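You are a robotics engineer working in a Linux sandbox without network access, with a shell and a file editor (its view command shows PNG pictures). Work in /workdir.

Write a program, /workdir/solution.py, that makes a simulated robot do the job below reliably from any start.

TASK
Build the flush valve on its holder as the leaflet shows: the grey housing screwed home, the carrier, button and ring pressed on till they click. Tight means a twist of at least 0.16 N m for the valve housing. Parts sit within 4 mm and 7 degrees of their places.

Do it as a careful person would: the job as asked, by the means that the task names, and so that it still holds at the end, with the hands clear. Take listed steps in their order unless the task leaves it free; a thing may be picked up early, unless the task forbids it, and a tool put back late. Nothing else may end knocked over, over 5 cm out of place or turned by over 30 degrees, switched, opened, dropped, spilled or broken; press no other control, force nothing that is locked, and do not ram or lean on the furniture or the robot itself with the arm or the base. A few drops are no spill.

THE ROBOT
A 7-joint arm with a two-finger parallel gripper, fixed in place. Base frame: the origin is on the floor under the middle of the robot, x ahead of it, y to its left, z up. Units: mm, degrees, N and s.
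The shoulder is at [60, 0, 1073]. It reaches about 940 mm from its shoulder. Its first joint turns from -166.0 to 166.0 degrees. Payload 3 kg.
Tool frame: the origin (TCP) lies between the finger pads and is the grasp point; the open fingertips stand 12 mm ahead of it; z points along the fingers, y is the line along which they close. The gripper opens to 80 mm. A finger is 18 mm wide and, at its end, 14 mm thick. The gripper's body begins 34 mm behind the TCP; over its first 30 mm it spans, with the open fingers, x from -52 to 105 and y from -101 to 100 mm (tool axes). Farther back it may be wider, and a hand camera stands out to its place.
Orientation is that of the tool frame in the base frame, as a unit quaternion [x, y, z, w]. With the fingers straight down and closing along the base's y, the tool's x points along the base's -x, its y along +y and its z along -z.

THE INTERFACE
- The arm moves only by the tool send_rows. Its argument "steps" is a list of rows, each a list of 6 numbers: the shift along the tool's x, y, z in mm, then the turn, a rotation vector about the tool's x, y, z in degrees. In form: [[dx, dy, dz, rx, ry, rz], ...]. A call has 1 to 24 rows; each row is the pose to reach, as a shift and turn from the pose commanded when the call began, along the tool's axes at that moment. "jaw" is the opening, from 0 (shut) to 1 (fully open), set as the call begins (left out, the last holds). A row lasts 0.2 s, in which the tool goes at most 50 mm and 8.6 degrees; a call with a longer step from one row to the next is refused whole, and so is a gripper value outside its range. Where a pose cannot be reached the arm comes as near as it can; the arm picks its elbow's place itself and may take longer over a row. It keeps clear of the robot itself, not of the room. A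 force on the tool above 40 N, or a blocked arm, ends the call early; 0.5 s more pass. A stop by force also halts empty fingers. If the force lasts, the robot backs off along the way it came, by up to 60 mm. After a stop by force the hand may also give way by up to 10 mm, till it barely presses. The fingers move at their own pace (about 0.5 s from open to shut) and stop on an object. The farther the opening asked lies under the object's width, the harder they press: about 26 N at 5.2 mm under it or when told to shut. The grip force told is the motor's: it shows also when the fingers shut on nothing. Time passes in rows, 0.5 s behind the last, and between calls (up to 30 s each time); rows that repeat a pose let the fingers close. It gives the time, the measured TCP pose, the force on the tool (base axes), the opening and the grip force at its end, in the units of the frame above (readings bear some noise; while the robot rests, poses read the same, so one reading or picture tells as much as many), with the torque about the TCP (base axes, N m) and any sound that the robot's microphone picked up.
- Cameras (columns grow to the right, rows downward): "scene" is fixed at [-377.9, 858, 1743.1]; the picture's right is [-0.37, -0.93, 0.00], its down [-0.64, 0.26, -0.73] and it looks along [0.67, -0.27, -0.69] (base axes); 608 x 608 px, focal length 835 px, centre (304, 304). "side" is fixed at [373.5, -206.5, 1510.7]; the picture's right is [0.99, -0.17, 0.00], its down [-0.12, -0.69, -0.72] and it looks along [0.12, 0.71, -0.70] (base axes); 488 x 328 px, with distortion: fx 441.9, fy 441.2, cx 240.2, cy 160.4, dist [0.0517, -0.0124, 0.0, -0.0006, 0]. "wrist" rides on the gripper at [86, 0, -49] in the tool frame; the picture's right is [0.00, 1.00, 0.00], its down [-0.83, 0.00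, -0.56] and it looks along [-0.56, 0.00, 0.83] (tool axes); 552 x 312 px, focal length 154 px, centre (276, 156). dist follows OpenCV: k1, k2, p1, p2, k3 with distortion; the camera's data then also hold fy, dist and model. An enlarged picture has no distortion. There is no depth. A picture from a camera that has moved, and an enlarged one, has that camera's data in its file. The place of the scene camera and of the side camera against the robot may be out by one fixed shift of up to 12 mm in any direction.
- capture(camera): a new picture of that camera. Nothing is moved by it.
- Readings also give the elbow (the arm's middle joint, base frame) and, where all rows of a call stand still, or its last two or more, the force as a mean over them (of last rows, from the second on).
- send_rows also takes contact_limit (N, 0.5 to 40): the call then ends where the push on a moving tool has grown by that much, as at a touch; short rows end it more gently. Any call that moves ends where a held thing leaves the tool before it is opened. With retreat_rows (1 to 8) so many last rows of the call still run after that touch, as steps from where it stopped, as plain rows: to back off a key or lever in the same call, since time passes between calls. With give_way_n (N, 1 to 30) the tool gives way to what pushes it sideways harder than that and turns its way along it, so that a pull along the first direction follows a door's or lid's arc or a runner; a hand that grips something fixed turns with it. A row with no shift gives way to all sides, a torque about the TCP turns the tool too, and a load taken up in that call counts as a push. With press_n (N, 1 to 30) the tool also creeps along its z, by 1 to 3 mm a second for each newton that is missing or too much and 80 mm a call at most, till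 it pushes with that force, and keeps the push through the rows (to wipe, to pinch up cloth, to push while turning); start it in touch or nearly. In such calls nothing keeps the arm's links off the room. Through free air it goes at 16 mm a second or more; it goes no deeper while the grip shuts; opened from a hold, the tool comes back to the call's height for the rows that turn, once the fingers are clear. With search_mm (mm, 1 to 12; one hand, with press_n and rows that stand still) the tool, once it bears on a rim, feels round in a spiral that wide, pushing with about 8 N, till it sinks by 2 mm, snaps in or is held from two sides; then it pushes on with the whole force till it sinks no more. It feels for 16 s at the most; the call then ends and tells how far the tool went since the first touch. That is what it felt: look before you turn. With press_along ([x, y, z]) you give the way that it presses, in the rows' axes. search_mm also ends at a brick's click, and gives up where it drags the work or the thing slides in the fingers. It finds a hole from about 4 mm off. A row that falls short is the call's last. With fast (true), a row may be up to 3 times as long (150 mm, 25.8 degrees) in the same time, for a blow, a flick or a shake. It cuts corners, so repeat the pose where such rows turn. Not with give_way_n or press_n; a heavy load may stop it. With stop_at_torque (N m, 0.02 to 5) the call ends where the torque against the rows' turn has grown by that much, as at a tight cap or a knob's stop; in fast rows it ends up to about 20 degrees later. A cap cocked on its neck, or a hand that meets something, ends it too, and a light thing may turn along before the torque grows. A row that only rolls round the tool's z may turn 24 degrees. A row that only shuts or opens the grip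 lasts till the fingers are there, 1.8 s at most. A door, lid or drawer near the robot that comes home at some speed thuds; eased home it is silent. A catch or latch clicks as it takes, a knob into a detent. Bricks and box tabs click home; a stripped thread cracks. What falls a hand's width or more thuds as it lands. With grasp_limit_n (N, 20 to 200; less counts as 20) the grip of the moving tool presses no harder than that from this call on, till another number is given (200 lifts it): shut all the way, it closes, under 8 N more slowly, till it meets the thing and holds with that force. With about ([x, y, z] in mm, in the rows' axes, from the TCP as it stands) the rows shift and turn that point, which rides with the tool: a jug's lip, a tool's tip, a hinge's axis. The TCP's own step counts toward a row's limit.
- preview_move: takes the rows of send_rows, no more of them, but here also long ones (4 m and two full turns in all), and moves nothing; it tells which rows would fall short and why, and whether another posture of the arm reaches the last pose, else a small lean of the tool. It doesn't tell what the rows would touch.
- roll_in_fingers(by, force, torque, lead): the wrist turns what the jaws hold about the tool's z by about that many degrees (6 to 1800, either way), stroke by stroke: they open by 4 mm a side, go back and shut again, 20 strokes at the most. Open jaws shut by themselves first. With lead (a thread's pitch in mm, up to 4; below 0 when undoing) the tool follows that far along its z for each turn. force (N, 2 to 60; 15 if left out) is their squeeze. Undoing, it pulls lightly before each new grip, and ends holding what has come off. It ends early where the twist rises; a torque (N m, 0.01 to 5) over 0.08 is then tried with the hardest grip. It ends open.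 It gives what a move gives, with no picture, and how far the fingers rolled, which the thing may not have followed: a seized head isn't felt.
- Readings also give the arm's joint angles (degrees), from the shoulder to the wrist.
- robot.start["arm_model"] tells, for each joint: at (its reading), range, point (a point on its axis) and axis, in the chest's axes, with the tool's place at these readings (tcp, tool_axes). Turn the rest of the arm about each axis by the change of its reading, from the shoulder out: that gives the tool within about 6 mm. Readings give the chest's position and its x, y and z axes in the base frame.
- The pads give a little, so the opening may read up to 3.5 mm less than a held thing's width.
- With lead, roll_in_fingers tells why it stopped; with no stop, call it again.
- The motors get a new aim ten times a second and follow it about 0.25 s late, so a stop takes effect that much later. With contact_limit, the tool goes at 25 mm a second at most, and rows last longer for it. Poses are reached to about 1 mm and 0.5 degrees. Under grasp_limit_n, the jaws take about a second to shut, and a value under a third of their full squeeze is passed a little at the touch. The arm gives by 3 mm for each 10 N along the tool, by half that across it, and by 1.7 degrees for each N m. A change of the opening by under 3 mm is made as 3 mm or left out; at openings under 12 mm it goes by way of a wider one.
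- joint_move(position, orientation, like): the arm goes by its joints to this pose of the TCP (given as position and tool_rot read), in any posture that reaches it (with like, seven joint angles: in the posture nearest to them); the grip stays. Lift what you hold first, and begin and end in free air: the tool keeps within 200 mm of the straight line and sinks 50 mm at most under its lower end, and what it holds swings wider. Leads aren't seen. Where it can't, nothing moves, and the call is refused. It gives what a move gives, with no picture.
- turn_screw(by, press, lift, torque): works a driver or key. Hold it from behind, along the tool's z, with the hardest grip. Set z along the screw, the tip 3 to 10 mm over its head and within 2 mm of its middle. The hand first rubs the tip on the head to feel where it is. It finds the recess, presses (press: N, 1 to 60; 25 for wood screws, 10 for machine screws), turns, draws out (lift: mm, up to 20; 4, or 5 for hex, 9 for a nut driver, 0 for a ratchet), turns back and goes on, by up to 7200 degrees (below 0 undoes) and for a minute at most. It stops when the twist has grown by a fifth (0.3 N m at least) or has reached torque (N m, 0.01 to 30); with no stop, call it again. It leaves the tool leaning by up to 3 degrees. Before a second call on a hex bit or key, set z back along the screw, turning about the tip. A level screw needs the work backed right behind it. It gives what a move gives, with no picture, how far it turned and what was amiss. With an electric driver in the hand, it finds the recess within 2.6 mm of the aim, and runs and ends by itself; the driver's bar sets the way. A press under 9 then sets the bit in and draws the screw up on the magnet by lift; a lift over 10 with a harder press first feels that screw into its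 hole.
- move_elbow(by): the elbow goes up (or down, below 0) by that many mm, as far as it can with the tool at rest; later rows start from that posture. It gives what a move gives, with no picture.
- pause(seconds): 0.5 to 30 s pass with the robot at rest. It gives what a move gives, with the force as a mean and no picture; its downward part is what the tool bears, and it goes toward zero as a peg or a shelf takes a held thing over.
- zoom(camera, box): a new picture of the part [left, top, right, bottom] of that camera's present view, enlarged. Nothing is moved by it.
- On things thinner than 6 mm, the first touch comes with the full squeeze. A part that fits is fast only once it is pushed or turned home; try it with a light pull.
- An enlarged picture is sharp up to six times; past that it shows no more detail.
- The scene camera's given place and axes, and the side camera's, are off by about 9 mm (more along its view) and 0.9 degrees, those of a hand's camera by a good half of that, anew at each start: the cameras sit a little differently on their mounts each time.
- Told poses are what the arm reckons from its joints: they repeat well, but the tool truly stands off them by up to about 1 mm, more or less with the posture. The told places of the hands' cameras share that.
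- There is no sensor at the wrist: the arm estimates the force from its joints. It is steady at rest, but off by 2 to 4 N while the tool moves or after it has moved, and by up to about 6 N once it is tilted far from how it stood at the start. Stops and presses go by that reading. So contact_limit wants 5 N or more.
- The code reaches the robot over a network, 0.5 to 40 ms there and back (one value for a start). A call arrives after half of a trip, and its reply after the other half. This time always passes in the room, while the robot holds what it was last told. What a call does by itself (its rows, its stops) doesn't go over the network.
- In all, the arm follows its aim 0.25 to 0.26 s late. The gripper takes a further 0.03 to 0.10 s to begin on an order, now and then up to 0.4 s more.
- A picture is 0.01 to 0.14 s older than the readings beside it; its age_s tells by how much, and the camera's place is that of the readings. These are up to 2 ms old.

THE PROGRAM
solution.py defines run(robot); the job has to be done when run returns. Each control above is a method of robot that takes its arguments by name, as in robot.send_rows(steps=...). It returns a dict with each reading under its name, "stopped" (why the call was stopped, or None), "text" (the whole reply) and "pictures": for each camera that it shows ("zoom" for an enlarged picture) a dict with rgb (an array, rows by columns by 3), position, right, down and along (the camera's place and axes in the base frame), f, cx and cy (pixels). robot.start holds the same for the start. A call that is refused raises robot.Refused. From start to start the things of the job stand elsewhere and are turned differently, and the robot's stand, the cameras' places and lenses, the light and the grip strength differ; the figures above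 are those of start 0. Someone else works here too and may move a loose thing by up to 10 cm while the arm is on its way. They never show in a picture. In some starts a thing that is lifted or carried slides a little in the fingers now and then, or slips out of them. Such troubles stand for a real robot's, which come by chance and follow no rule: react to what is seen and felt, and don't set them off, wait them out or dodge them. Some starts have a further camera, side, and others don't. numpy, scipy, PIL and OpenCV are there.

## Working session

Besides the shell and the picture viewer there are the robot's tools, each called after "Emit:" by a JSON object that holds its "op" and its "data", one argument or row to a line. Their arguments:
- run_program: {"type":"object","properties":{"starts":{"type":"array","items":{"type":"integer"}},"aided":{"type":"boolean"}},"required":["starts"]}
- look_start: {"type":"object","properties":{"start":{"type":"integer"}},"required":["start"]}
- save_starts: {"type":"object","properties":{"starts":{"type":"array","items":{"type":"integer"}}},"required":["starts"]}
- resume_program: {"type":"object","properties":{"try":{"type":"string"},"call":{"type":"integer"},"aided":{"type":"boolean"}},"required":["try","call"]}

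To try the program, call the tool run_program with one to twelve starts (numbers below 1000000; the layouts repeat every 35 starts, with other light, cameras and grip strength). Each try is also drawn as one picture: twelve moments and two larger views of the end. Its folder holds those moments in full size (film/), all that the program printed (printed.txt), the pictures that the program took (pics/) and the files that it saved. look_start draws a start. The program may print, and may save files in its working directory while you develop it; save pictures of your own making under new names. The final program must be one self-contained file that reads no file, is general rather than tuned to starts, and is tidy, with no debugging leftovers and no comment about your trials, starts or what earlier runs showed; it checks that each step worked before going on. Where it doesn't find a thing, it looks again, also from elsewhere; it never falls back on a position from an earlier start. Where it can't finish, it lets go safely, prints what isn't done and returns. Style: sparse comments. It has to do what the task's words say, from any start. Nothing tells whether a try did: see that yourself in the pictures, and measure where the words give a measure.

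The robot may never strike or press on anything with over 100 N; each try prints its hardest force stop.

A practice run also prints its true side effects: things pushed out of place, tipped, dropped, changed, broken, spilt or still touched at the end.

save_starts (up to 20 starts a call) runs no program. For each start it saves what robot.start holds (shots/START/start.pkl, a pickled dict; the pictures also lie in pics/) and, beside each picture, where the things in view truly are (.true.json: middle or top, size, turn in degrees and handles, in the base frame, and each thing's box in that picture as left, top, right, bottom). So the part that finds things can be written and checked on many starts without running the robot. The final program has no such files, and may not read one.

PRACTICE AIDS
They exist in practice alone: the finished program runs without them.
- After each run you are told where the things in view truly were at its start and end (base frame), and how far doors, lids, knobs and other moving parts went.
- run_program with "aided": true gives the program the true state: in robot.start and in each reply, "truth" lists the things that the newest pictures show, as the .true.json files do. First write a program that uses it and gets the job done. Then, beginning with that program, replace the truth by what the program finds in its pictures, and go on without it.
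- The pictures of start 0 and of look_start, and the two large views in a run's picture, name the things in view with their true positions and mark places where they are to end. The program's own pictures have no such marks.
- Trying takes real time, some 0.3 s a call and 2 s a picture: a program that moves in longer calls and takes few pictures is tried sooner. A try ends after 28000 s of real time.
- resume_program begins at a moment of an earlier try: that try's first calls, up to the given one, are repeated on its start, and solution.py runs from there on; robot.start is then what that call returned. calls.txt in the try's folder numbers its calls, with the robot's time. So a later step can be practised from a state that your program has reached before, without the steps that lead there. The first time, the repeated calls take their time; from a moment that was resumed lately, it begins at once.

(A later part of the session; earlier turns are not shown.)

```bash
cd /workdir && cat src/e_hand.py src/f_look.py dbg.py dbg_job.py
```

```text
class Mishap(Exception):
    """Something went wrong that looking and trying again may mend."""


def line(p0, r0, p1, r1, step):
    w = Rotation.from_matrix(r0.T @ r1).as_rotvec(degrees=True)
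    n = int(max(1, np.ceil(np.linalg.norm(p1 - p0) / step), np.ceil(np.linalg.norm(w) / 7)))
    return [(p0 + (p1 - p0) * k / n, r0 @ turn(w * k / n)) for k in range(1, n + 1)]


class Arm:
    """Moves, readings and pictures. load is the held part, in the tool frame."""

    def __init__(self, robot):
        self.robot, self.chain = robot, Chain(robot.start)
        self.room = Room(self.chain)
        self.mount = np.zeros(6)
        self.load, self.grip, self.sounds = None, 0.0, ''
        self.read(robot.start)

    def read(self, reply):
        self.tcp, self.axes = vec(*reply['position']), Rotation.from_quat(reply['tool_rot']).as_matrix()
        self.q, self.width, self.squeeze = vec(*reply['joint angles']), reply['width'], reply['finger_force']
        self.force = vec(*reply.get('mean force', reply['force']))
        self.sounds += str(reply.get('heard', ''))
        self.stopped = reply['stopped']
        if self.load is not None and (self.width < self.grip - 5 or 'left the tool' in (self.stopped or '')):
            name, self.load = self.load.name, None
            raise Mishap(f'the {LABELS[name]} slipped out of the fingers')
        return self.stopped

    @property
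    def held(self):
        return self.load.moved(self.tcp, self.axes)

    def send(self, rows, **options):
        return self.read(self.robot.send_rows(steps=[[float(x) for x in row] for row in rows], **options))

    def follow(self, poses, **options):
        """Goes through the poses, a row each; gives why it stopped, or None."""
        for i in range(0, len(poses), 24):
            rows = [[*self.axes.T @ (p - self.tcp), *Rotation.from_matrix(self.axes.T @ r).as_rotvec(degrees=True)]
                    for p, r in poses[i:i + 24]]
            if self.send(rows, **options):
                return self.stopped
        return None

    def move(self, tcp, axes=None, step=25.0, **options):
        """A straight move that is to meet nothing."""
        if self.follow(line(self.tcp, self.axes, tcp, self.axes if axes is None else axes, step), **options):
            raise Mishap(f'a move was cut short: {self.stopped}')

    def settle(self, tcp, axes):
        """Moves to the pose and takes out what error is left."""
        for _ in range(4):
            self.move(tcp, axes)
            if np.linalg.norm(self.tcp - tcp) < 0.35:
                break

    def nudge(self, shift):
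        return self.send([[*self.axes.T @ shift, 0, 0, 0]] * 3)

    def rest(self):
        self.read(self.robot.pause(seconds=0.5))

    def jaws(self, opening, **options):
        self.load = None
        self.send([[0] * 6] * 2, jaw=float(np.clip(opening / 80, 0, 1)), **options)

    def shut(self, body, **options):
        self.jaws(0, **options)
        self.rest()
        self.load, self.grip = body.seen_from(self.tcp, self.axes), self.width

    def span(self, a, b):
        """Postures from a to b, a row apart."""
        fine = np.linspace(a, b, 60)
        tcp, tool = self.chain.forward(fine)[:2]
        turns = np.degrees(Rotation.from_matrix(tool[1:] @ tool[:-1].transpose(0, 2, 1)).magnitude())
        steps = np.linalg.norm(np.diff(tcp, axis=0), axis=1) / (40 if self.load is None else 22)
        rows = np.r_[0, np.cumsum(np.maximum(np.maximum(steps, turns / 7), np.abs(b - a).max() / 59 / 8) + 1e-9)]
        return a + (b - a) * np.interp(np.linspace(0, rows[-1], int(rows[-1]) + 2), rows, np.linspace(0, 1, 60))[:, None]

    def travel(self, goal):
        """Up, across and down to the posture, no higher than it takes to clear everything."""
        boxes, cloud = hand_boxes(self.width, self.load), self.room.cloud()
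        ends = np.array([self.q, goal])
        tcp, tool = self.chain.forward(ends)[:2]
        least = np.minimum(self.room.gaps(ends, boxes, cloud) - 3, 6)
        routes = []
        tallest = max([self.room.table, *[body.skin[:, 2].max() for body in self.room.loose.values()]])
        for height in np.arange(max(tcp[:, 2].min(), tallest + 25), self.room.table + 520, 25):
            for inward in (0.0, 0.5):
                rise = np.maximum(height - tcp[:, 2:], 0)
                aside = inward * rise * unit((self.chain.shoulder - tcp) * (1, 1, 0))
                high = self.chain.solve(tcp + rise * UP + aside, tool, ends, rounds=20)[0]
                legs = [self.span(self.q, high[0]), self.span(*high), self.span(high[1], goal)]
                up, over, down = (self.room.gaps(leg, boxes, cloud).min() for leg in legs)
                routes.append((min(up - least[0], over - 28, down - least[1]), legs))
                if routes[-1][0] > 0:
                    break
            if routes[-1][0] > 0:
                break
        spare, legs = max(routes, key=lambda route: route[0])
        if spare < -3:
            raise Mishap('there is no clear way for the arm')
        self.trace(legs[0])
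        for i in range(0, len(legs[1]) - 1, 12):
            self.trace(legs[1][i:i + 13], exact=True)
        self.trace(legs[2])

    def trace(self, path, exact=False):
        """Takes the tool along a path of postures; with exact, the elbow too is brought to the last one."""
        if np.abs(path[-1] - path[0]).max() < 0.3:
            return
        tcp, tool = self.chain.forward(path)[:2]
        poses = line(self.tcp, self.axes, tcp[1], tool[1], 45) + list(zip(tcp[2:], tool[2:]))
        if not self.follow(poses) and exact and np.abs(self.q - path[-1]).max() > 12:
            self.read(self.robot.joint_move(position=tcp[-1].tolist(), like=path[-1].tolist(),
                                            orientation=Rotation.from_matrix(tool[-1]).as_quat().tolist()))
        if self.stopped:
            raise Mishap(f'a move was cut short: {self.stopped}')

    def go(self, options, opening=None, without=()):
        """Travels to the first pose of the best option, and gives that option."""
        opening = self.width if opening is None else opening
        choice = self.room.choose(options, hand_boxes(opening), self.room.cloud(*without), self.q)
        if choice is None:
            raise Mishap('no pose there is within reach and clear')
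        if self.load is None and abs(opening - self.width) > 3:
            self.rise_clear(opening)
            self.jaws(opening)
        self.travel(choice[1])
        return choice[0]

    def rise_clear(self, opening):
        """Rises till the fingers have room to go to that opening."""
        lifts = np.arange(0, 200, 10)[:, None] * UP
        tools = np.tile(self.axes, (len(lifts), 1, 1))
        gaps = np.min([self.room.hand_gaps(self.tcp + lifts, tools, hand_boxes(width), self.room.cloud())
                       for width in np.linspace(self.width, opening, 3)], 0)
        if gaps[0] < 5:
            self.move(self.tcp + lifts[np.argmax(gaps > 5)])

    def view(self, picture):
        told = np.column_stack([picture['right'], picture['down'], picture['along']]) @ EYE_AXES.T
        axes = Rotation.from_matrix([told, self.axes]).mean().as_matrix()
        return View(picture, (self.tcp + picture['position'] - axes @ EYE) / 2, axes, self.width, self.mount)

    def capture(self):
        self.rest()
        return self.robot.capture(camera='wrist')['pictures']['wrist']

    def zoom(self, box):
        return self.robot.zoom(camera='wrist', box=[int(round(x)) for x in box])['pictures']['zoom']

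    def close_up(self, body, margin, low=0.0, high=None):
        """The wrist camera's view, enlarged on the body, or on its axis between two heights."""
        whole = self.view(self.robot.start['pictures']['wrist'])
        whole.tcp, whole.axes = self.tcp, self.axes
        hull = hoops([(body.shape.radius + margin, h) for h in (low, high or body.shape.height)], 12)
        uv = np.clip(whole.project(body.placed(hull)), 0, whole.size)
        half = whole.size * np.clip((np.ptp(uv, axis=0) / whole.size).max() + 0.02, 1 / 6, 0.999) / 2
        middle = np.clip((uv.min(0) + uv.max(0)) / 2, half, whole.size - half)
        return self.view(self.zoom([*(middle - half), *(middle + half)]))

    def panorama(self):
        """The whole view at three times the size, put together from enlarged pictures ahead of the fingers."""
        whole = self.capture()
        rows, cols = whole['rgb'].shape[:2]
        rgb = cv2.resize(whole['rgb'], None, fx=3, fy=3, interpolation=cv2.INTER_CUBIC)
        for top in (0, rows):
            for left in (0, cols, 2 * cols):
                tile = self.zoom(vec(left, top, left + cols, top + rows) / 3)['rgb']
                patch = rgb[top:top + rows, left:left + cols]
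                patch[:] = np.clip(cv2.resize(tile, (cols, rows)) * (patch.mean((0, 1)) / tile.mean((0, 1))), 0, 255)
        return self.view({**whole, 'rgb': rgb, **{key: 3 * whole[key] for key in ('f', 'cx', 'cy')}})


# ---------------------------------------------------------------- knowing the table

def up_to(yaw, reach=180, step=15):
    """Headings round yaw, each with a small cost for straying from it."""
    return [(abs(d) / 10, yaw + d) for d in np.arange(-reach, reach + 1, step)]


class Lookout:
    """Finds the holder, the leaflet and the parts, and learns how the camera sits on the hand."""

    def __init__(self, arm):
        self.arm, self.room = arm, arm.room
        self.sights, self.fallen = [], set()
        self.colour = self.outline = self.board = None

    def toward(self, point):
        return bearing(point - self.arm.chain.shoulder)

    def out_at(self, toward, radius):
        return flat(self.arm.chain.shoulder) + radius * heading(toward) + self.room.table * UP

    def overview(self, toward, radius=470, turned=0):
        tcp = self.out_at(toward, radius) + 370 * UP
        self.arm.go([(cost, [(tcp, hand(yaw))]) for cost, yaw in up_to(toward + 180 + turned, 30)], 80)
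        return self.arm.panorama()

    def places(self, step, margin):
        points = grid(self.arm.chain.shoulder, 1000, step, self.room.table).reshape(-1, 3)
        points = points[np.linalg.norm(points - self.arm.chain.shoulder, axis=1) < 1020]
        points = points[within(self.outline, points, margin)]
        if self.board is not None:
            points = points[cKDTree(self.board[:, :2]).query(points[:, :2], distance_upper_bound=12)[0] > 12]
        return points

    def explore(self):
        scene = self.arm.robot.start['pictures']['scene']
        eye, along = vec(*scene['position']), vec(*scene['along'])
        aim = self.toward(eye + along * (self.room.table - eye[2]) / along[2])
        for aside in (0, 25, -25, 60, -60):
            views = [self.overview(aim + aside)]
            base = self.find_holder(views[0], aim + aside)
            if base is not None and self.calibrate(base, HIGH_VIEWS):
                break
        else:
            raise Mishap('the holder was not found')
        toward = self.toward(self.room.built['base'].foot)
        views += [self.overview(toward + aside) for aside in (-24, 24)]
        self.map_furniture(Survey(views, self.room.table, self.colour), toward)
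        self.find_parts(views)
        self.search_table(self.room.built['base'].foot, views)
        self.calibrate(self.room.built['base'], CLOSE_VIEWS)

    def missing(self):
        return [name for name in ORDER if name not in self.room.loose and name not in self.room.built]

    def search_table(self, point, views=()):
        """Looks from one place after another, round the point, till no part is missing."""
        views, self.room.unexplored = list(views), TALLEST
        radius = np.clip(np.linalg.norm(flat(point - self.arm.chain.shoulder)) - 70, 400, 640)
        for aside, radius, turned in [(0, radius, 0), *VANTAGES]:
            if self.missing():
                views.append(self.overview(self.toward(point) + aside, radius, turned))
                self.find_parts(views)
        self.room.unexplored = 0.0

    def forget_moved(self, survey, names):
        """Takes out of the room those parts whose places the views show bare."""
        for body in [body for body in self.room.loose.values() if body.name in names]:
            paint, others = body.placed(body.shape.paint), self.room.bodies(body.name)
            signs = [survey.amount(body.shape.colour, paint, [k]) > 0.2 or search(view, body, 4, others)[1] > 0.45
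                     for k, view in enumerate(survey.views)
                     if view.shows(paint, others).mean() > 0.9 and np.linalg.norm(body.middle - view.eye) < 600]
            if signs and not any(signs):
                del self.room.loose[body.name]

    def check_around(self):
        """Makes sure that the tall parts in view stand where they stood."""
        tall = [name for name in ('pipe', 'housing', 'blue') if name in self.room.loose]
        if tall:
            self.forget_moved(Survey([self.arm.view(self.arm.capture())], self.room.table, self.colour), tall)
        for name in tall:
            if name not in self.room.loose:
                raise Mishap(f'the {LABELS[name]} is not where it was')

    def find_holder(self, view, toward):
        centre = self.out_at(toward, 620)
        self.colour = np.median(lookup(view.log, view.project(grid(centre, 150, 8, centre[2]).reshape(-1, 3))), 0)
        survey = Survey([view], self.room.table, self.colour)
        self.map_furniture(survey, toward)
        found = survey.find('base', self.places(5, 50) + BLOCK[2] * UP)
        return found[0][1] if found and found[0][0] > 0.5 else None

    def map_furniture(self, survey, toward):
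        """The table's outline, the leaflet and, once the base is known, the block under it."""
        centre = self.out_at(toward, 620)
        self.outline = survey.table_outline(centre)
        edge, yaw, score = survey.leaflet(self.out_at(toward, 750), toward)
        self.room.fixed, self.board = [], None
        if score > 0.6:
            height = np.hypot(*LEAFLET[1:])
            along, up = rectangle(LEAFLET[0] + 10, height + 6, 12)
            self.board = leaflet_points(edge, yaw, along, up + height / 2)
            self.room.fixed.append(self.board)
            survey.cover(self.board)
        if 'base' in self.room.built:
            base = self.room.built['base']
            yaw = survey.block_yaw(base)
            for length, width, depth in ((*BLOCK[:2], 0), (*BLOCK[:2], 10), (BLOCK[0] + 44, 24, 12)):
                x, y = rectangle(length, width, 10)
                self.room.fixed.append(base.foot + np.outer(x, heading(yaw)) + np.outer(y, heading(yaw + 90)) - depth * UP)

    def calibrate(self, base, poses):
        """Looks at the base from several sides; solves for its place and the camera's mount together."""
        first = not self.sights
        for turned, tilt, at in poses:
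            options = [(cost + abs(tilt - t) / 2, [(base.at(24) + lift * UP - hand(yaw, t) @ vec(*at), hand(yaw, t))])
                       for cost, yaw in up_to(self.toward(base.foot) + 180 + turned, 60)
                       for t in {tilt, tilt / 2} for lift in (0, 30, 60)]
            self.arm.go([(cost + option[0][0][2] / 8, option) for cost, option in options], 80)
            self.arm.rest()
            view = self.arm.close_up(base, 28 if first else 6)
            seen, merit = search(view, base, 30 if first else 5, self.room.loose.values(), step=1.2)
            if merit > 0.4:
                self.sights.append((view, slide([view], seen, self.room.loose.values())[0]))
        if len(self.sights) < 3:
            self.sights = []
            return False
        views = [view for view, _ in self.sights]
        if first:
            base = self.agree(base)
        x, share = adjust([(view, 0, self.room.loose.values()) for view in views], lambda x: [base.shifted(x)],
                          [20, 20, 20 if len(views) > 4 else 2], [8, 8, 8, 1, 1, 1])
        self.room.built['base'] = base.shifted(x)
        self.room.table = self.room.built['base'].foot[2] - BLOCK[2]
        for name, body in self.room.loose.items():
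            self.room.loose[name] = body.shifted(x[2] * UP)
        return share > 0.6

    def agree(self, base):
        """A first mount and base that put the base where each view alone found it."""
        marks = hoops([(36, 8), (2, 70)], 40)
        spread = vec(30, 30, 2, 8, 8, 8, 1, 1, 1)

        def misses(x):
            return np.concatenate([x / spread] + [
                (view.project(base.shifted(x[:3]).placed(marks), x[3:]) - view.project(seen.placed(marks))).ravel()
                * 200 / view.f for view, seen in self.sights])

        x = least_squares(misses, np.zeros(9), loss='soft_l1').x
        self.arm.mount[:] = x[3:]
        return base.shifted(x[:3])

    def find_parts(self, views):
        """Puts into the room the missing parts that the views show; those fallen may lie any way."""
        survey, room = Survey(views, self.room.table, self.colour), self.room
        self.forget_moved(survey, ORDER)
        for points in [body.skin for body in room.bodies()] + [self.board] * (self.board is not None):
            survey.cover(points)
        lying = [heading(h) for h in range(0, 360, 15)]
        for name in sorted(self.missing(), key=PLAINEST_FIRST.index):
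            places = self.places(2.5 if name in ('ring', 'button') else 5, 8)
            for other in room.bodies():
                places = places[np.linalg.norm((places - other.middle)[:, :2], axis=1) > other.shape.radius + 8]
            found = []
            if name != 'housing' or name in self.fallen:
                found += survey.find(name, places)
            if name == 'housing' or name in self.fallen:
                found += survey.find(name, places[::1 + (name in ('ring', 'button'))], lying)
            score, body = max(found, key=lambda pair: pair[0], default=(0, None))
            if score > (0.33 if name == 'button' else 0.48):
                if name == 'housing':
                    body = right_way_round(min(views, key=lambda v: np.linalg.norm(v.eye - body.middle)), body)
                room.loose[name] = body
                survey.cover(body.skin)


# Views of the base: the camera's heading against facing the robot, the hand's tilt, the base's place in the tool frame.
HIGH_VIEWS = [(0, 0, (0, 0, 160)), (-85, 0, (60, 0, 160)), (85, 0, (-10, 0, 160)), (160, 0, (50, 30, 160))]
CLOSE_VIEWS = [(160, 35, (20, 0, 90)), (85, 0, (20, 0, 75)), (60, 40, (0, 0, 90)), (0, 0, (0, 0, 75)), (-75, 40, (0, 0, 90))]
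# Further overviews: degrees aside, distance from the shoulder, the camera's heading against facing the robot.
VANTAGES = [(-28, 560, 25), (28, 560, -25), (-55, 500, 25), (55, 500, -25), (0, 380, 0), (-20, 700, 60), (20, 700, -60)]
PLAINEST_FIRST = ['blue', 'green', 'seal', 'housing', 'pipe', 'carrier', 'ring', 'button']
ORDER = ['seal', 'pipe', 'blue', 'housing', 'green', 'carrier', 'button', 'ring']


import pickle, time, traceback, sys
np.set_printoptions(precision=2,suppress=True,linewidth=200)
SAVE=[]; LOG=open('log.txt','w'); T0=time.time(); STATE={}
def log(*a): print(f"[{STATE.get('t',0):.0f}s {time.time()-T0:.0f}r #{STATE.get('n',0)}]",*a,file=LOG,flush=True)
def keep(tag,v,**kw):
    SAVE.append(dict(tag=tag,rgb=v.rgb,f=v.f,cx=v.centre[0]+.5,cy=v.centre[1]+.5,tcp=v.tcp,axes=v.axes,width=v.width,mount=v.mount.copy(),**kw)); return v
def dump(): pickle.dump(SAVE,open('views.pkl','wb'))
class Spy:
    def __init__(s,r): s.r=r; s.start=r.start; s.Refused=r.Refused
    def __getattr__(s,k):
        f=getattr(s.r,k)
        def g(**kw):
            try: r=f(**kw)
            except Exception as e: log('REFUSED',k,str(e)[:200]); raise
            STATE['n']=STATE.get('n',0)+1; STATE['t']=r.get('t',STATE.get('t',0))
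            if 'truth' in r: STATE['truth']=r['truth']
            if 'position' in r and k not in('zoom','capture'):
                STATE['r']=r
                ex={a:b for a,b in r.items() if a.startswith('out of reach') or a=='heard'}
                if r.get('stopped') or ex: log('   !',k,r['position'],r['joint angles'],(r.get('stopped') or '')[:130],str(ex)[:200])
            return r
        return g
_cu=Arm.close_up
def close_up(self,body,margin,low=0.0,high=None): return keep(body.name+':'+sys._getframe(1).f_code.co_name,_cu(self,body,margin,low,high),foot=body.foot,axis=body.axis,q=self.q,n=STATE.get('n'))
Arm.close_up=close_up
_pa=Arm.panorama
def panorama(self): return keep('pano',_pa(self))
Arm.panorama=panorama


NAMES={'valve seal':'seal','overflow pipe':'pipe','large float':'blue','small float':'green','valve housing':'housing','button carrier':'carrier','half flush button':'button','full flush ring':'ring'}
import builtins
def print(*a,**k):
    if 'file' in k: return builtins.print(*a,**k)
    log('PRINT',*a); builtins.print(*a)
def wrap(cls,name,show):
    f=getattr(cls,name)
    def g(self,*a,**k):
        r=f(self,*a,**k); log(name,*show(self,r,*a,**k)); return r
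    setattr(cls,name,g)
_fit=fit
def fit(*a,**k):
    r=_fit(*a,**k); STATE['share']=round(r[1],2); return r
_slide=slide
def slide(*a,**k):
    r=_slide(*a,**k); STATE['share']=round(r[1],2); return r
wrap(Lookout,'explore',lambda s,r:('mount',s.arm.mount,'base',s.room.built['base'].foot,{n:b.middle[:2].round().tolist() for n,b in s.room.loose.items()}))
wrap(Lookout,'search_table',lambda s,r,*a:(s.missing(),{n:(b.middle.round().tolist(),b.axis.round(1).tolist()) for n,b in s.room.loose.items() if n in s.fallen or n=='housing'}))
wrap(Job,'sight',lambda s,r,b,reach:(b.name,r.middle,'moved',r.middle-b.middle,STATE['share']))
wrap(Job,'grasp',lambda s,r,n:(n,'direct',r,'w',s.arm.width,'ff',s.arm.squeeze,'tilt %.0f'%angle(s.arm.axes[:,2],-UP),s.arm.q))
wrap(Job,'check_load',lambda s,r:(s.arm.load.name,s.arm.load.foot,s.arm.load.axis*57.3,STATE['share'],'w',s.arm.width))
wrap(Job,'aim',lambda s,r,n:(n,r-s.level(0),STATE['share']))
wrap(Job,'inspect',lambda s,r,n,*a:(n,r,STATE['share'],s.room.built[n].foot-s.level(0) if r is not None else ''))
wrap(Job,'press',lambda s,r,*a:(a,round(r,2),s.arm.sounds))
wrap(Job,'housing_height',lambda s,r:(round(r,2),STATE['share']))
wrap(Job,'set_down',lambda s,r:(s.arm.tcp,))
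_lower=Job.lower; _nudge=Arm.nudge; TRACE=[]
def nudge(self,shift):
    r=_nudge(self,shift); TRACE.append('%.1f:%.0f'%(self.held.foot[2] if self.load else self.tcp[2]-12,self.force[2])); return r
Arm.nudge=nudge
def lower(self,*a,**k):
    TRACE.clear(); p=self.arm.tcp
    try: return _lower(self,*a,**k)
    finally: log('lower',' '.join(TRACE),'drift',(self.arm.tcp-p)[:2],'F',self.arm.force)
Job.lower=lower
_run=run
def run(robot):
    try: _run(Spy(robot))
    except Exception: log(traceback.format_exc()); builtins.print(traceback.format_exc()[-600:])
    dump()
```

```bash
cd /workdir && cat src/b_vision.py src/c_parts.py
```

```text
# ---------------------------------------------------------------- shapes

def hoops(pairs, spacing):
    """Points round the z axis on circles given as (radius, height)."""
    points = []
    for radius, height in pairs:
        phi = np.linspace(0, 2 * np.pi, max(4, int(2 * np.pi * radius / spacing)), endpoint=False)
        points.append(np.column_stack([radius * np.cos(phi), radius * np.sin(phi), np.full(len(phi), height)]))
    return np.vstack(points)


class Shape:
    """A turned part: its section in (radius, height), the rims and walls that show as edges, and its paint."""

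    def __init__(self, section, rims, walls, colour, paint):
        section = np.array(section, float)
        self.radius, self.height = section.max(axis=0)
        self.rims, self.walls, self.colour = rims, walls, colour
        self.paint = hoops(paint, 12)
        sides = zip(section, np.roll(section, -1, 0))
        self.skin = hoops(np.vstack([np.linspace(a, b, int(np.linalg.norm(b - a) / 12) + 1, endpoint=False)
                                     for a, b in sides]), 10)
        grid = np.zeros((int(self.height * 10) + 20, int(self.radius * 10) + 20), np.uint8)
        cv2.fillPoly(grid, [np.round(section * 10 + (0, 10)).astype(np.int32)], 1)
        self.solid = cv2.erode(grid, np.ones((5, 5), np.uint8)) > 0


class Body:
    """A shape with the place of its foot and the direction of its axis."""

    def __init__(self, name, foot, axis=UP):
        self.name, self.shape = name, SHAPES[name]
        self.foot, self.axis = np.array(foot, float), unit(np.array(axis, float))

    def at(self, height):
        return self.foot + height * self.axis

    @property
    def middle(self):
        return self.at(self.shape.height / 2)

    @property
    def top(self):
        return self.at(self.shape.height)

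    @property
    def skin(self):
        return self.placed(self.shape.skin)

    def placed(self, points):
        return self.foot + points @ np.array([*across(self.axis), self.axis])

    def shifted(self, by):
        return Body(self.name, self.foot + by, self.axis)

    def moved(self, origin, axes):
        return Body(self.name, origin + axes @ self.foot, axes @ self.axis)

    def seen_from(self, origin, axes):
        return Body(self.name, axes.T @ (self.foot - origin), axes.T @ self.axis)

    def circle(self, radius, height, n):
        a, b = across(self.axis)
        phi = np.linspace(0, 2 * np.pi, n, endpoint=False)[:, None]
        out = np.cos(phi) * a + np.sin(phi) * b
        return self.at(height) + radius * out, np.cross(self.axis, out)

    def edges(self, eye):
        """Points on the rims and on the walls' outlines, with the edges' directions."""
        points, ways = [], []
        for radius, height in self.shape.rims:
            p, w = self.circle(radius, height, int(np.clip(4 * radius, 24, 72)))
            points.append(p)
            ways.append(w)
        d = eye - self.foot
        d -= (d @ self.axis) * self.axis
        for radius, low, high in self.shape.walls:
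            c = radius / max(np.linalg.norm(d), 1e-6)
            if c < 0.8:
                heights = np.linspace(low, high, int(np.clip((high - low) / 2, 3, 24)))[:, None]
                for side in (-1, 1):
                    out = c * unit(d) + side * np.sqrt(1 - c * c) * np.cross(self.axis, unit(d))
                    points.append(self.foot + heights * self.axis + radius * out)
                    ways.append(np.tile(self.axis, (len(heights), 1)))
        return np.vstack(points), np.vstack(ways)

    def contains(self, points):
        d = points - self.foot
        height = d @ self.axis
        radius = np.sqrt(np.maximum((d * d).sum(-1) - height ** 2, 0))
        rows, cols = self.shape.solid.shape
        return self.shape.solid[np.clip(height * 10 + 10.5, 0, rows - 1).astype(int),
                                np.clip(radius * 10 + 0.5, 0, cols - 1).astype(int)]

    def hides(self, points, eye):
        rays = unit(eye - points)
        span = np.hypot(self.shape.radius, self.shape.height / 2)
        ahead = ((self.middle - points) * rays).sum(1)
        near = np.linalg.norm(points + ahead[:, None] * rays - self.middle, axis=1) < span
        hidden = np.zeros(len(points), bool)
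        if near.any():
            t = np.maximum(ahead[near, None] + np.arange(-span, span, 0.7), 0.3)
            hidden[near] = self.contains(points[near, None] + t[..., None] * rays[near, None]).any(1)
        return hidden


# ---------------------------------------------------------------- pictures

EYE = vec(86, 0, -49)
EYE_AXES = np.column_stack([vec(0, 1, 0), unit(vec(-0.8268, 0, -0.5625)), unit(vec(-0.5625, 0, 0.8268))])


def lookup(image, uv):
    shape = uv.shape[:-1]
    uv = uv.reshape(-1, 2).astype(np.float32)
    uv = np.vstack([uv, np.zeros((-len(uv) % 512, 2), np.float32)]).reshape(-1, 512, 2)
    out = cv2.remap(image, uv, None, cv2.INTER_LINEAR, borderMode=cv2.BORDER_REPLICATE)
    return out.reshape(-1, *image.shape[2:])[:int(np.prod(shape))].reshape(*shape, *image.shape[2:])


class View:
    """A picture of the wrist camera. mount holds the camera's shift and turn on the hand, shared by all views."""

    def __init__(self, picture, tcp, axes, width, mount):
        self.rgb = picture['rgb']
        self.f, self.centre = picture['f'], vec(picture['cx'], picture['cy']) - 0.5
        self.tcp, self.axes, self.width, self.mount = tcp, axes, width, mount
        self.size = vec(self.rgb.shape[1], self.rgb.shape[0])
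        self.log = cv2.GaussianBlur(np.log(self.rgb.astype(np.float32) + 12), (0, 0), 0.8)

    @property
    def eye(self):
        return self.tcp + self.axes @ (EYE + self.mount[:3])

    def project(self, points, mount=None):
        mount = self.mount if mount is None else mount
        d = ((points - self.tcp) @ self.axes - EYE - mount[:3]) @ (EYE_AXES @ turn(mount[3:]))
        return self.centre + self.f * d[..., :2] / np.maximum(d[..., 2:], 1.0)

    def on_plane(self, uv, height):
        d = np.concatenate([(uv - self.centre) / self.f, np.ones_like(uv[..., :1])], -1)
        d = d @ (self.axes @ EYE_AXES @ turn(self.mount[3:])).T
        return self.eye + d * (height - self.eye[2]) / np.minimum(d[..., 2:], -1e-3)

    def behind_hand(self, points):
        eye = EYE + self.mount[:3]
        rays = (points - self.tcp) @ self.axes - eye
        rays = np.where(np.abs(rays) < 1e-6, 1e-6, rays)
        gap = self.width / 2
        boxes = [((-25, -105, -100), (25, 105, -33))]
        for s in (-1, 1):
            boxes += [((-10.5, s * (gap - 0.5), -10), (10.5, s * (gap + 16), 13.5)),
                      ((-12, s * (gap + 3), -36), (12, s * (gap + 28), -7))]
        hidden = np.zeros(rays.shape[:-1], bool)
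        for corners in boxes:
            a, b = (vec(*corners[0]) - eye) / rays, (vec(*corners[1]) - eye) / rays
            enter, leave = np.minimum(a, b).max(-1), np.maximum(a, b).min(-1)
            hidden |= (enter < leave) & (leave > 0) & (enter < 1.0)
        return hidden

    def shows(self, points, bodies=()):
        uv = self.project(points)
        shown = ((uv > 3) & (uv < self.size - 4)).all(-1) & ~self.behind_hand(points)
        for body in bodies:
            shown &= ~body.hides(points, self.eye)
        return shown

    def outline(self, body, others=()):
        """The body's visible edge points, their pixels, normals in the picture and pixels per mm."""
        points, ways = body.edges(self.eye)
        shown = self.shows(points, [body, *others])
        points, ways = points[shown], ways[shown]
        uv = self.project(points)
        along = unit(self.project(points + 0.1 * ways) - uv + 1e-9)
        depth = (points - self.eye) @ self.axes @ EYE_AXES[:, 2]
        return points, uv, along[:, ::-1] * (1, -1), self.f / np.maximum(depth, 1.0)

    def edge_offsets(self, uv, normals, reach):
        """Distance along each normal to the likeliest edge within reach (pixels), and its strength."""
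        steps = np.arange(-np.ceil(reach) - 1, np.ceil(reach) + 1.1, 0.5)
        along = normals[:, ::-1] * (1, -1)
        line = uv[:, None] + steps[None, :, None] * normals[:, None]
        colour = sum(lookup(self.log, line + k * along[:, None]) for k in (-1.5, 0, 1.5)) / 3
        slope = np.linalg.norm(colour[:, 2:] - colour[:, :-2], axis=-1)
        before, here, after, steps = slope[:, :-2], slope[:, 1:-1], slope[:, 2:], steps[2:-2]
        merit = np.where((here >= before) & (here > after), np.sqrt(here), 0) * np.exp(-(steps / reach) ** 2)
        k = (np.arange(len(uv)), merit.argmax(1))
        shift = 0.25 * (after[k] - before[k]) / np.maximum(2 * here[k] - before[k] - after[k], 1e-6)
        return steps[k[1]] + np.clip(shift, -0.25, 0.25), np.where(merit[k] > 0, here[k], 0)

    def edge_merit(self, uv, normals):
        if not hasattr(self, 'tensor'):
            gx, gy = (cv2.Sobel(self.log, -1, i, 1 - i) / 8 for i in (1, 0))
            tensor = np.dstack([(gx * gx).sum(2), (gx * gy).sum(2), (gy * gy).sum(2)])
            self.tensor = cv2.GaussianBlur(tensor, (0, 0), 1.2)
        j = lookup(self.tensor, uv)
        nx, ny = normals[..., 0], normals[..., 1]
        square = j[..., 0] * nx * nx + 2 * j[..., 1] * nx * ny + j[..., 2] * ny * ny
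        total = j[..., 0] + j[..., 2]
        return (2 * square - total) / (total + 6e-4)


def search(view, body, reach, others=(), plane=None, step=0.7):
    """Slides the body in a plane to where its outline meets most edges; gives the body and that merit."""
    points, uv, normals, scale = view.outline(body, others)
    if len(points) < 12:
        return body, 0.0
    a, b = (vec(1, 0, 0), vec(0, 1, 0)) if plane is None else plane
    pick = np.linspace(0, len(points) - 1, min(len(points), 160)).astype(int)
    grid = np.arange(-reach, reach + 0.01, step)
    shifts = (grid[:, None, None] * a + grid[None, :, None] * b).reshape(-1, 3)
    merit = view.edge_merit(view.project(points[pick] + shifts[:, None]), normals[pick]).mean(1)
    return Body(body.name, body.foot + shifts[merit.argmax()], body.axis), float(merit.max())


def adjust(sights, place, spread, mount_spread=None, reaches=(2.0, 1.3, 0.8, 0.6)):
    """Least squares on edges. place(x) gives the bodies; sights are (view, index of body, bodies that hide it).

    Gives x and the share of outline points that lie on an edge."""
    spread = np.array(list(spread) + list(() if mount_spread is None else mount_spread), float)
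    n = len(spread) - (0 if mount_spread is None else 6)
    mount = sights[0][0].mount
    x = np.zeros(len(spread))
    x[n:] = mount[:len(spread) - n]
    share = 0.0
    for reach in reaches:
        bodies, data = place(x[:n]), []
        for view, index, others in sights:
            points, uv, normals, scale = view.outline(bodies[index], others)
            if len(points):
                offset, strength = view.edge_offsets(uv, normals, max(1.5, reach * np.median(scale)))
                weight = strength / (strength + 0.04)
                data.append((view, index, points, uv + offset[:, None] * normals, normals, scale, weight))
        if not data:
            return x[:n], 0.0

        def misses(y):
            now, out = place(y[:n]), []
            for view, index, points, found, normals, scale, _ in data:
                old, new = bodies[index], now[index]
                d = points - old.foot
                w = np.cross(old.axis, new.axis)
                uv = view.project(new.foot + d + np.cross(w, d), y[n:] if len(y) > n else None)
                out.append(((uv - found) * normals).sum(1) / scale)
            return np.concatenate(out)

        weight = np.concatenate([d[6] for d in data])
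        grain = np.maximum(0.25, 0.7 / np.concatenate([d[5] for d in data]))
        for _ in range(4):
            miss = misses(x)
            slopes = np.column_stack([(misses(x + 0.01 * e) - miss) / 0.01 for e in np.eye(len(x))])
            w = weight / (1 + (miss / np.maximum(grain, reach / 3)) ** 2) / (2 * grain) ** 2
            x = x - np.linalg.solve(slopes.T @ (w[:, None] * slopes) + np.diag(spread ** -2),
                                    slopes.T @ (w * miss) + x / spread ** 2)
        mount[:len(x) - n] = x[n:]
        share = float(np.mean((np.abs(misses(x)) < 2 * grain) & (weight > 0.33)))
    return x[:n], share


def fit(views, body, others=(), shift=(20, 20, 0.01), lean=0.001, axes=np.eye(3), pivot=0.0):
    """Refines one body; shift (mm along axes) and lean (degrees, about the height pivot) say how free it is."""
    a, b = across(body.axis)

    def place(x):
        axis = turn(x[3] * a + x[4] * b) @ body.axis
        return [Body(body.name, body.at(pivot) + axes @ x[:3] - pivot * axis, axis)]

    x, share = adjust([(view, 0, others) for view in views], place, [*shift, lean, lean])
    return place(x)[0], share



SHAPES = {
    'base': Shape([(0, 0), (36, 0), (36, 8), (26, 8), (26, 22.5), (24.5, 24), (16, 24), (16, 13), (4.2, 13), (4.2, 64),
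                   (1.8, 70), (0, 70)],
                  [(36, 8), (16, 24), (24.5, 24), (1.8, 70)], [(4.2, 20, 63)], 'white', [(31, 8), (21, 24)]),
    'seal': Shape([(4.5, 1.5), (6, 0), (23, 0), (23, 8), (6, 8), (4.5, 6.5)],
                  [(22.9, 0.4), (22.9, 7.6), (4.5, 6.5)], [], 'red', [(10, 8), (19, 8)]),
    'pipe': Shape([(0, 0), (21, 0), (21, 4), (13, 4), (13, 148), (12, 150), (10.8, 150), (10.8, 30), (0, 30)],
                  [(20.9, 3.6), (10.8, 150)], [(13, 10, 145)], 'white',
                  [(16, 4), (19, 4), (11.5, 150)] + [(9, h) for h in range(20, 140, 20)]),
    'blue': Shape([(13.6, 2), (15.6, 0), (23.5, 0), (23.5, 40), (15.6, 40), (13.6, 38)],
                  [(23.5, 0.5), (23.4, 39.5), (13.6, 38)], [(23.5, 2, 38)], 'blue', [(20, 3), (20, 20), (19, 39)]),
    'housing': Shape([(26, 0), (29, 0), (29, 100), (14, 100), (14, 95), (26, 95)],
                     [(29, 0), (29, 100)], [(29, 2, 98)], 'grey', [(27, 8), (26, 62), (26, 78), (26, 94)]),
    'green': Shape([(13.6, 2), (15.6, 0), (21, 0), (21, 26), (15.6, 26), (13.6, 24)],
                   [(21, 0.5), (20.9, 25.5), (13.6, 24)], [(21, 2, 24)], 'green', [(18, 3), (18, 14), (18, 25)]),
    'carrier': Shape([(13, 0), (17, 0), (17, 18), (26, 18), (26, 23), (5, 23), (5, 32), (3.5, 33.6), (0, 33.6), (0, 18),
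                      (13, 18)],
                     [(26, 18.6), (26, 22.8), (3.5, 33.6)], [], 'dark', [(12, 23), (23, 22)]),
    'button': Shape([(0, 0), (11.5, 0), (11.5, 15), (10, 16.6), (4, 17.4), (0, 17.4)],
                    [(4, 17.4), (10, 16.6)], [], 'green', [(1, 17), (2.5, 17)]),
    'ring': Shape([(12, 2), (14, 0), (25, 0), (25, 13), (12.8, 13), (12, 12.2)],
                  [(17.9, 13.1), (20.4, 13.1), (12.8, 13), (24.6, 12.9)], [], 'blue', [(18.9, 13), (19.4, 13)]),
}

LABELS = {'base': 'valve base', 'seal': 'seal', 'pipe': 'overflow pipe', 'blue': 'large float', 'housing': 'housing',
          'green': 'small float', 'carrier': 'carrier', 'button': 'button', 'ring': 'ring'}
```

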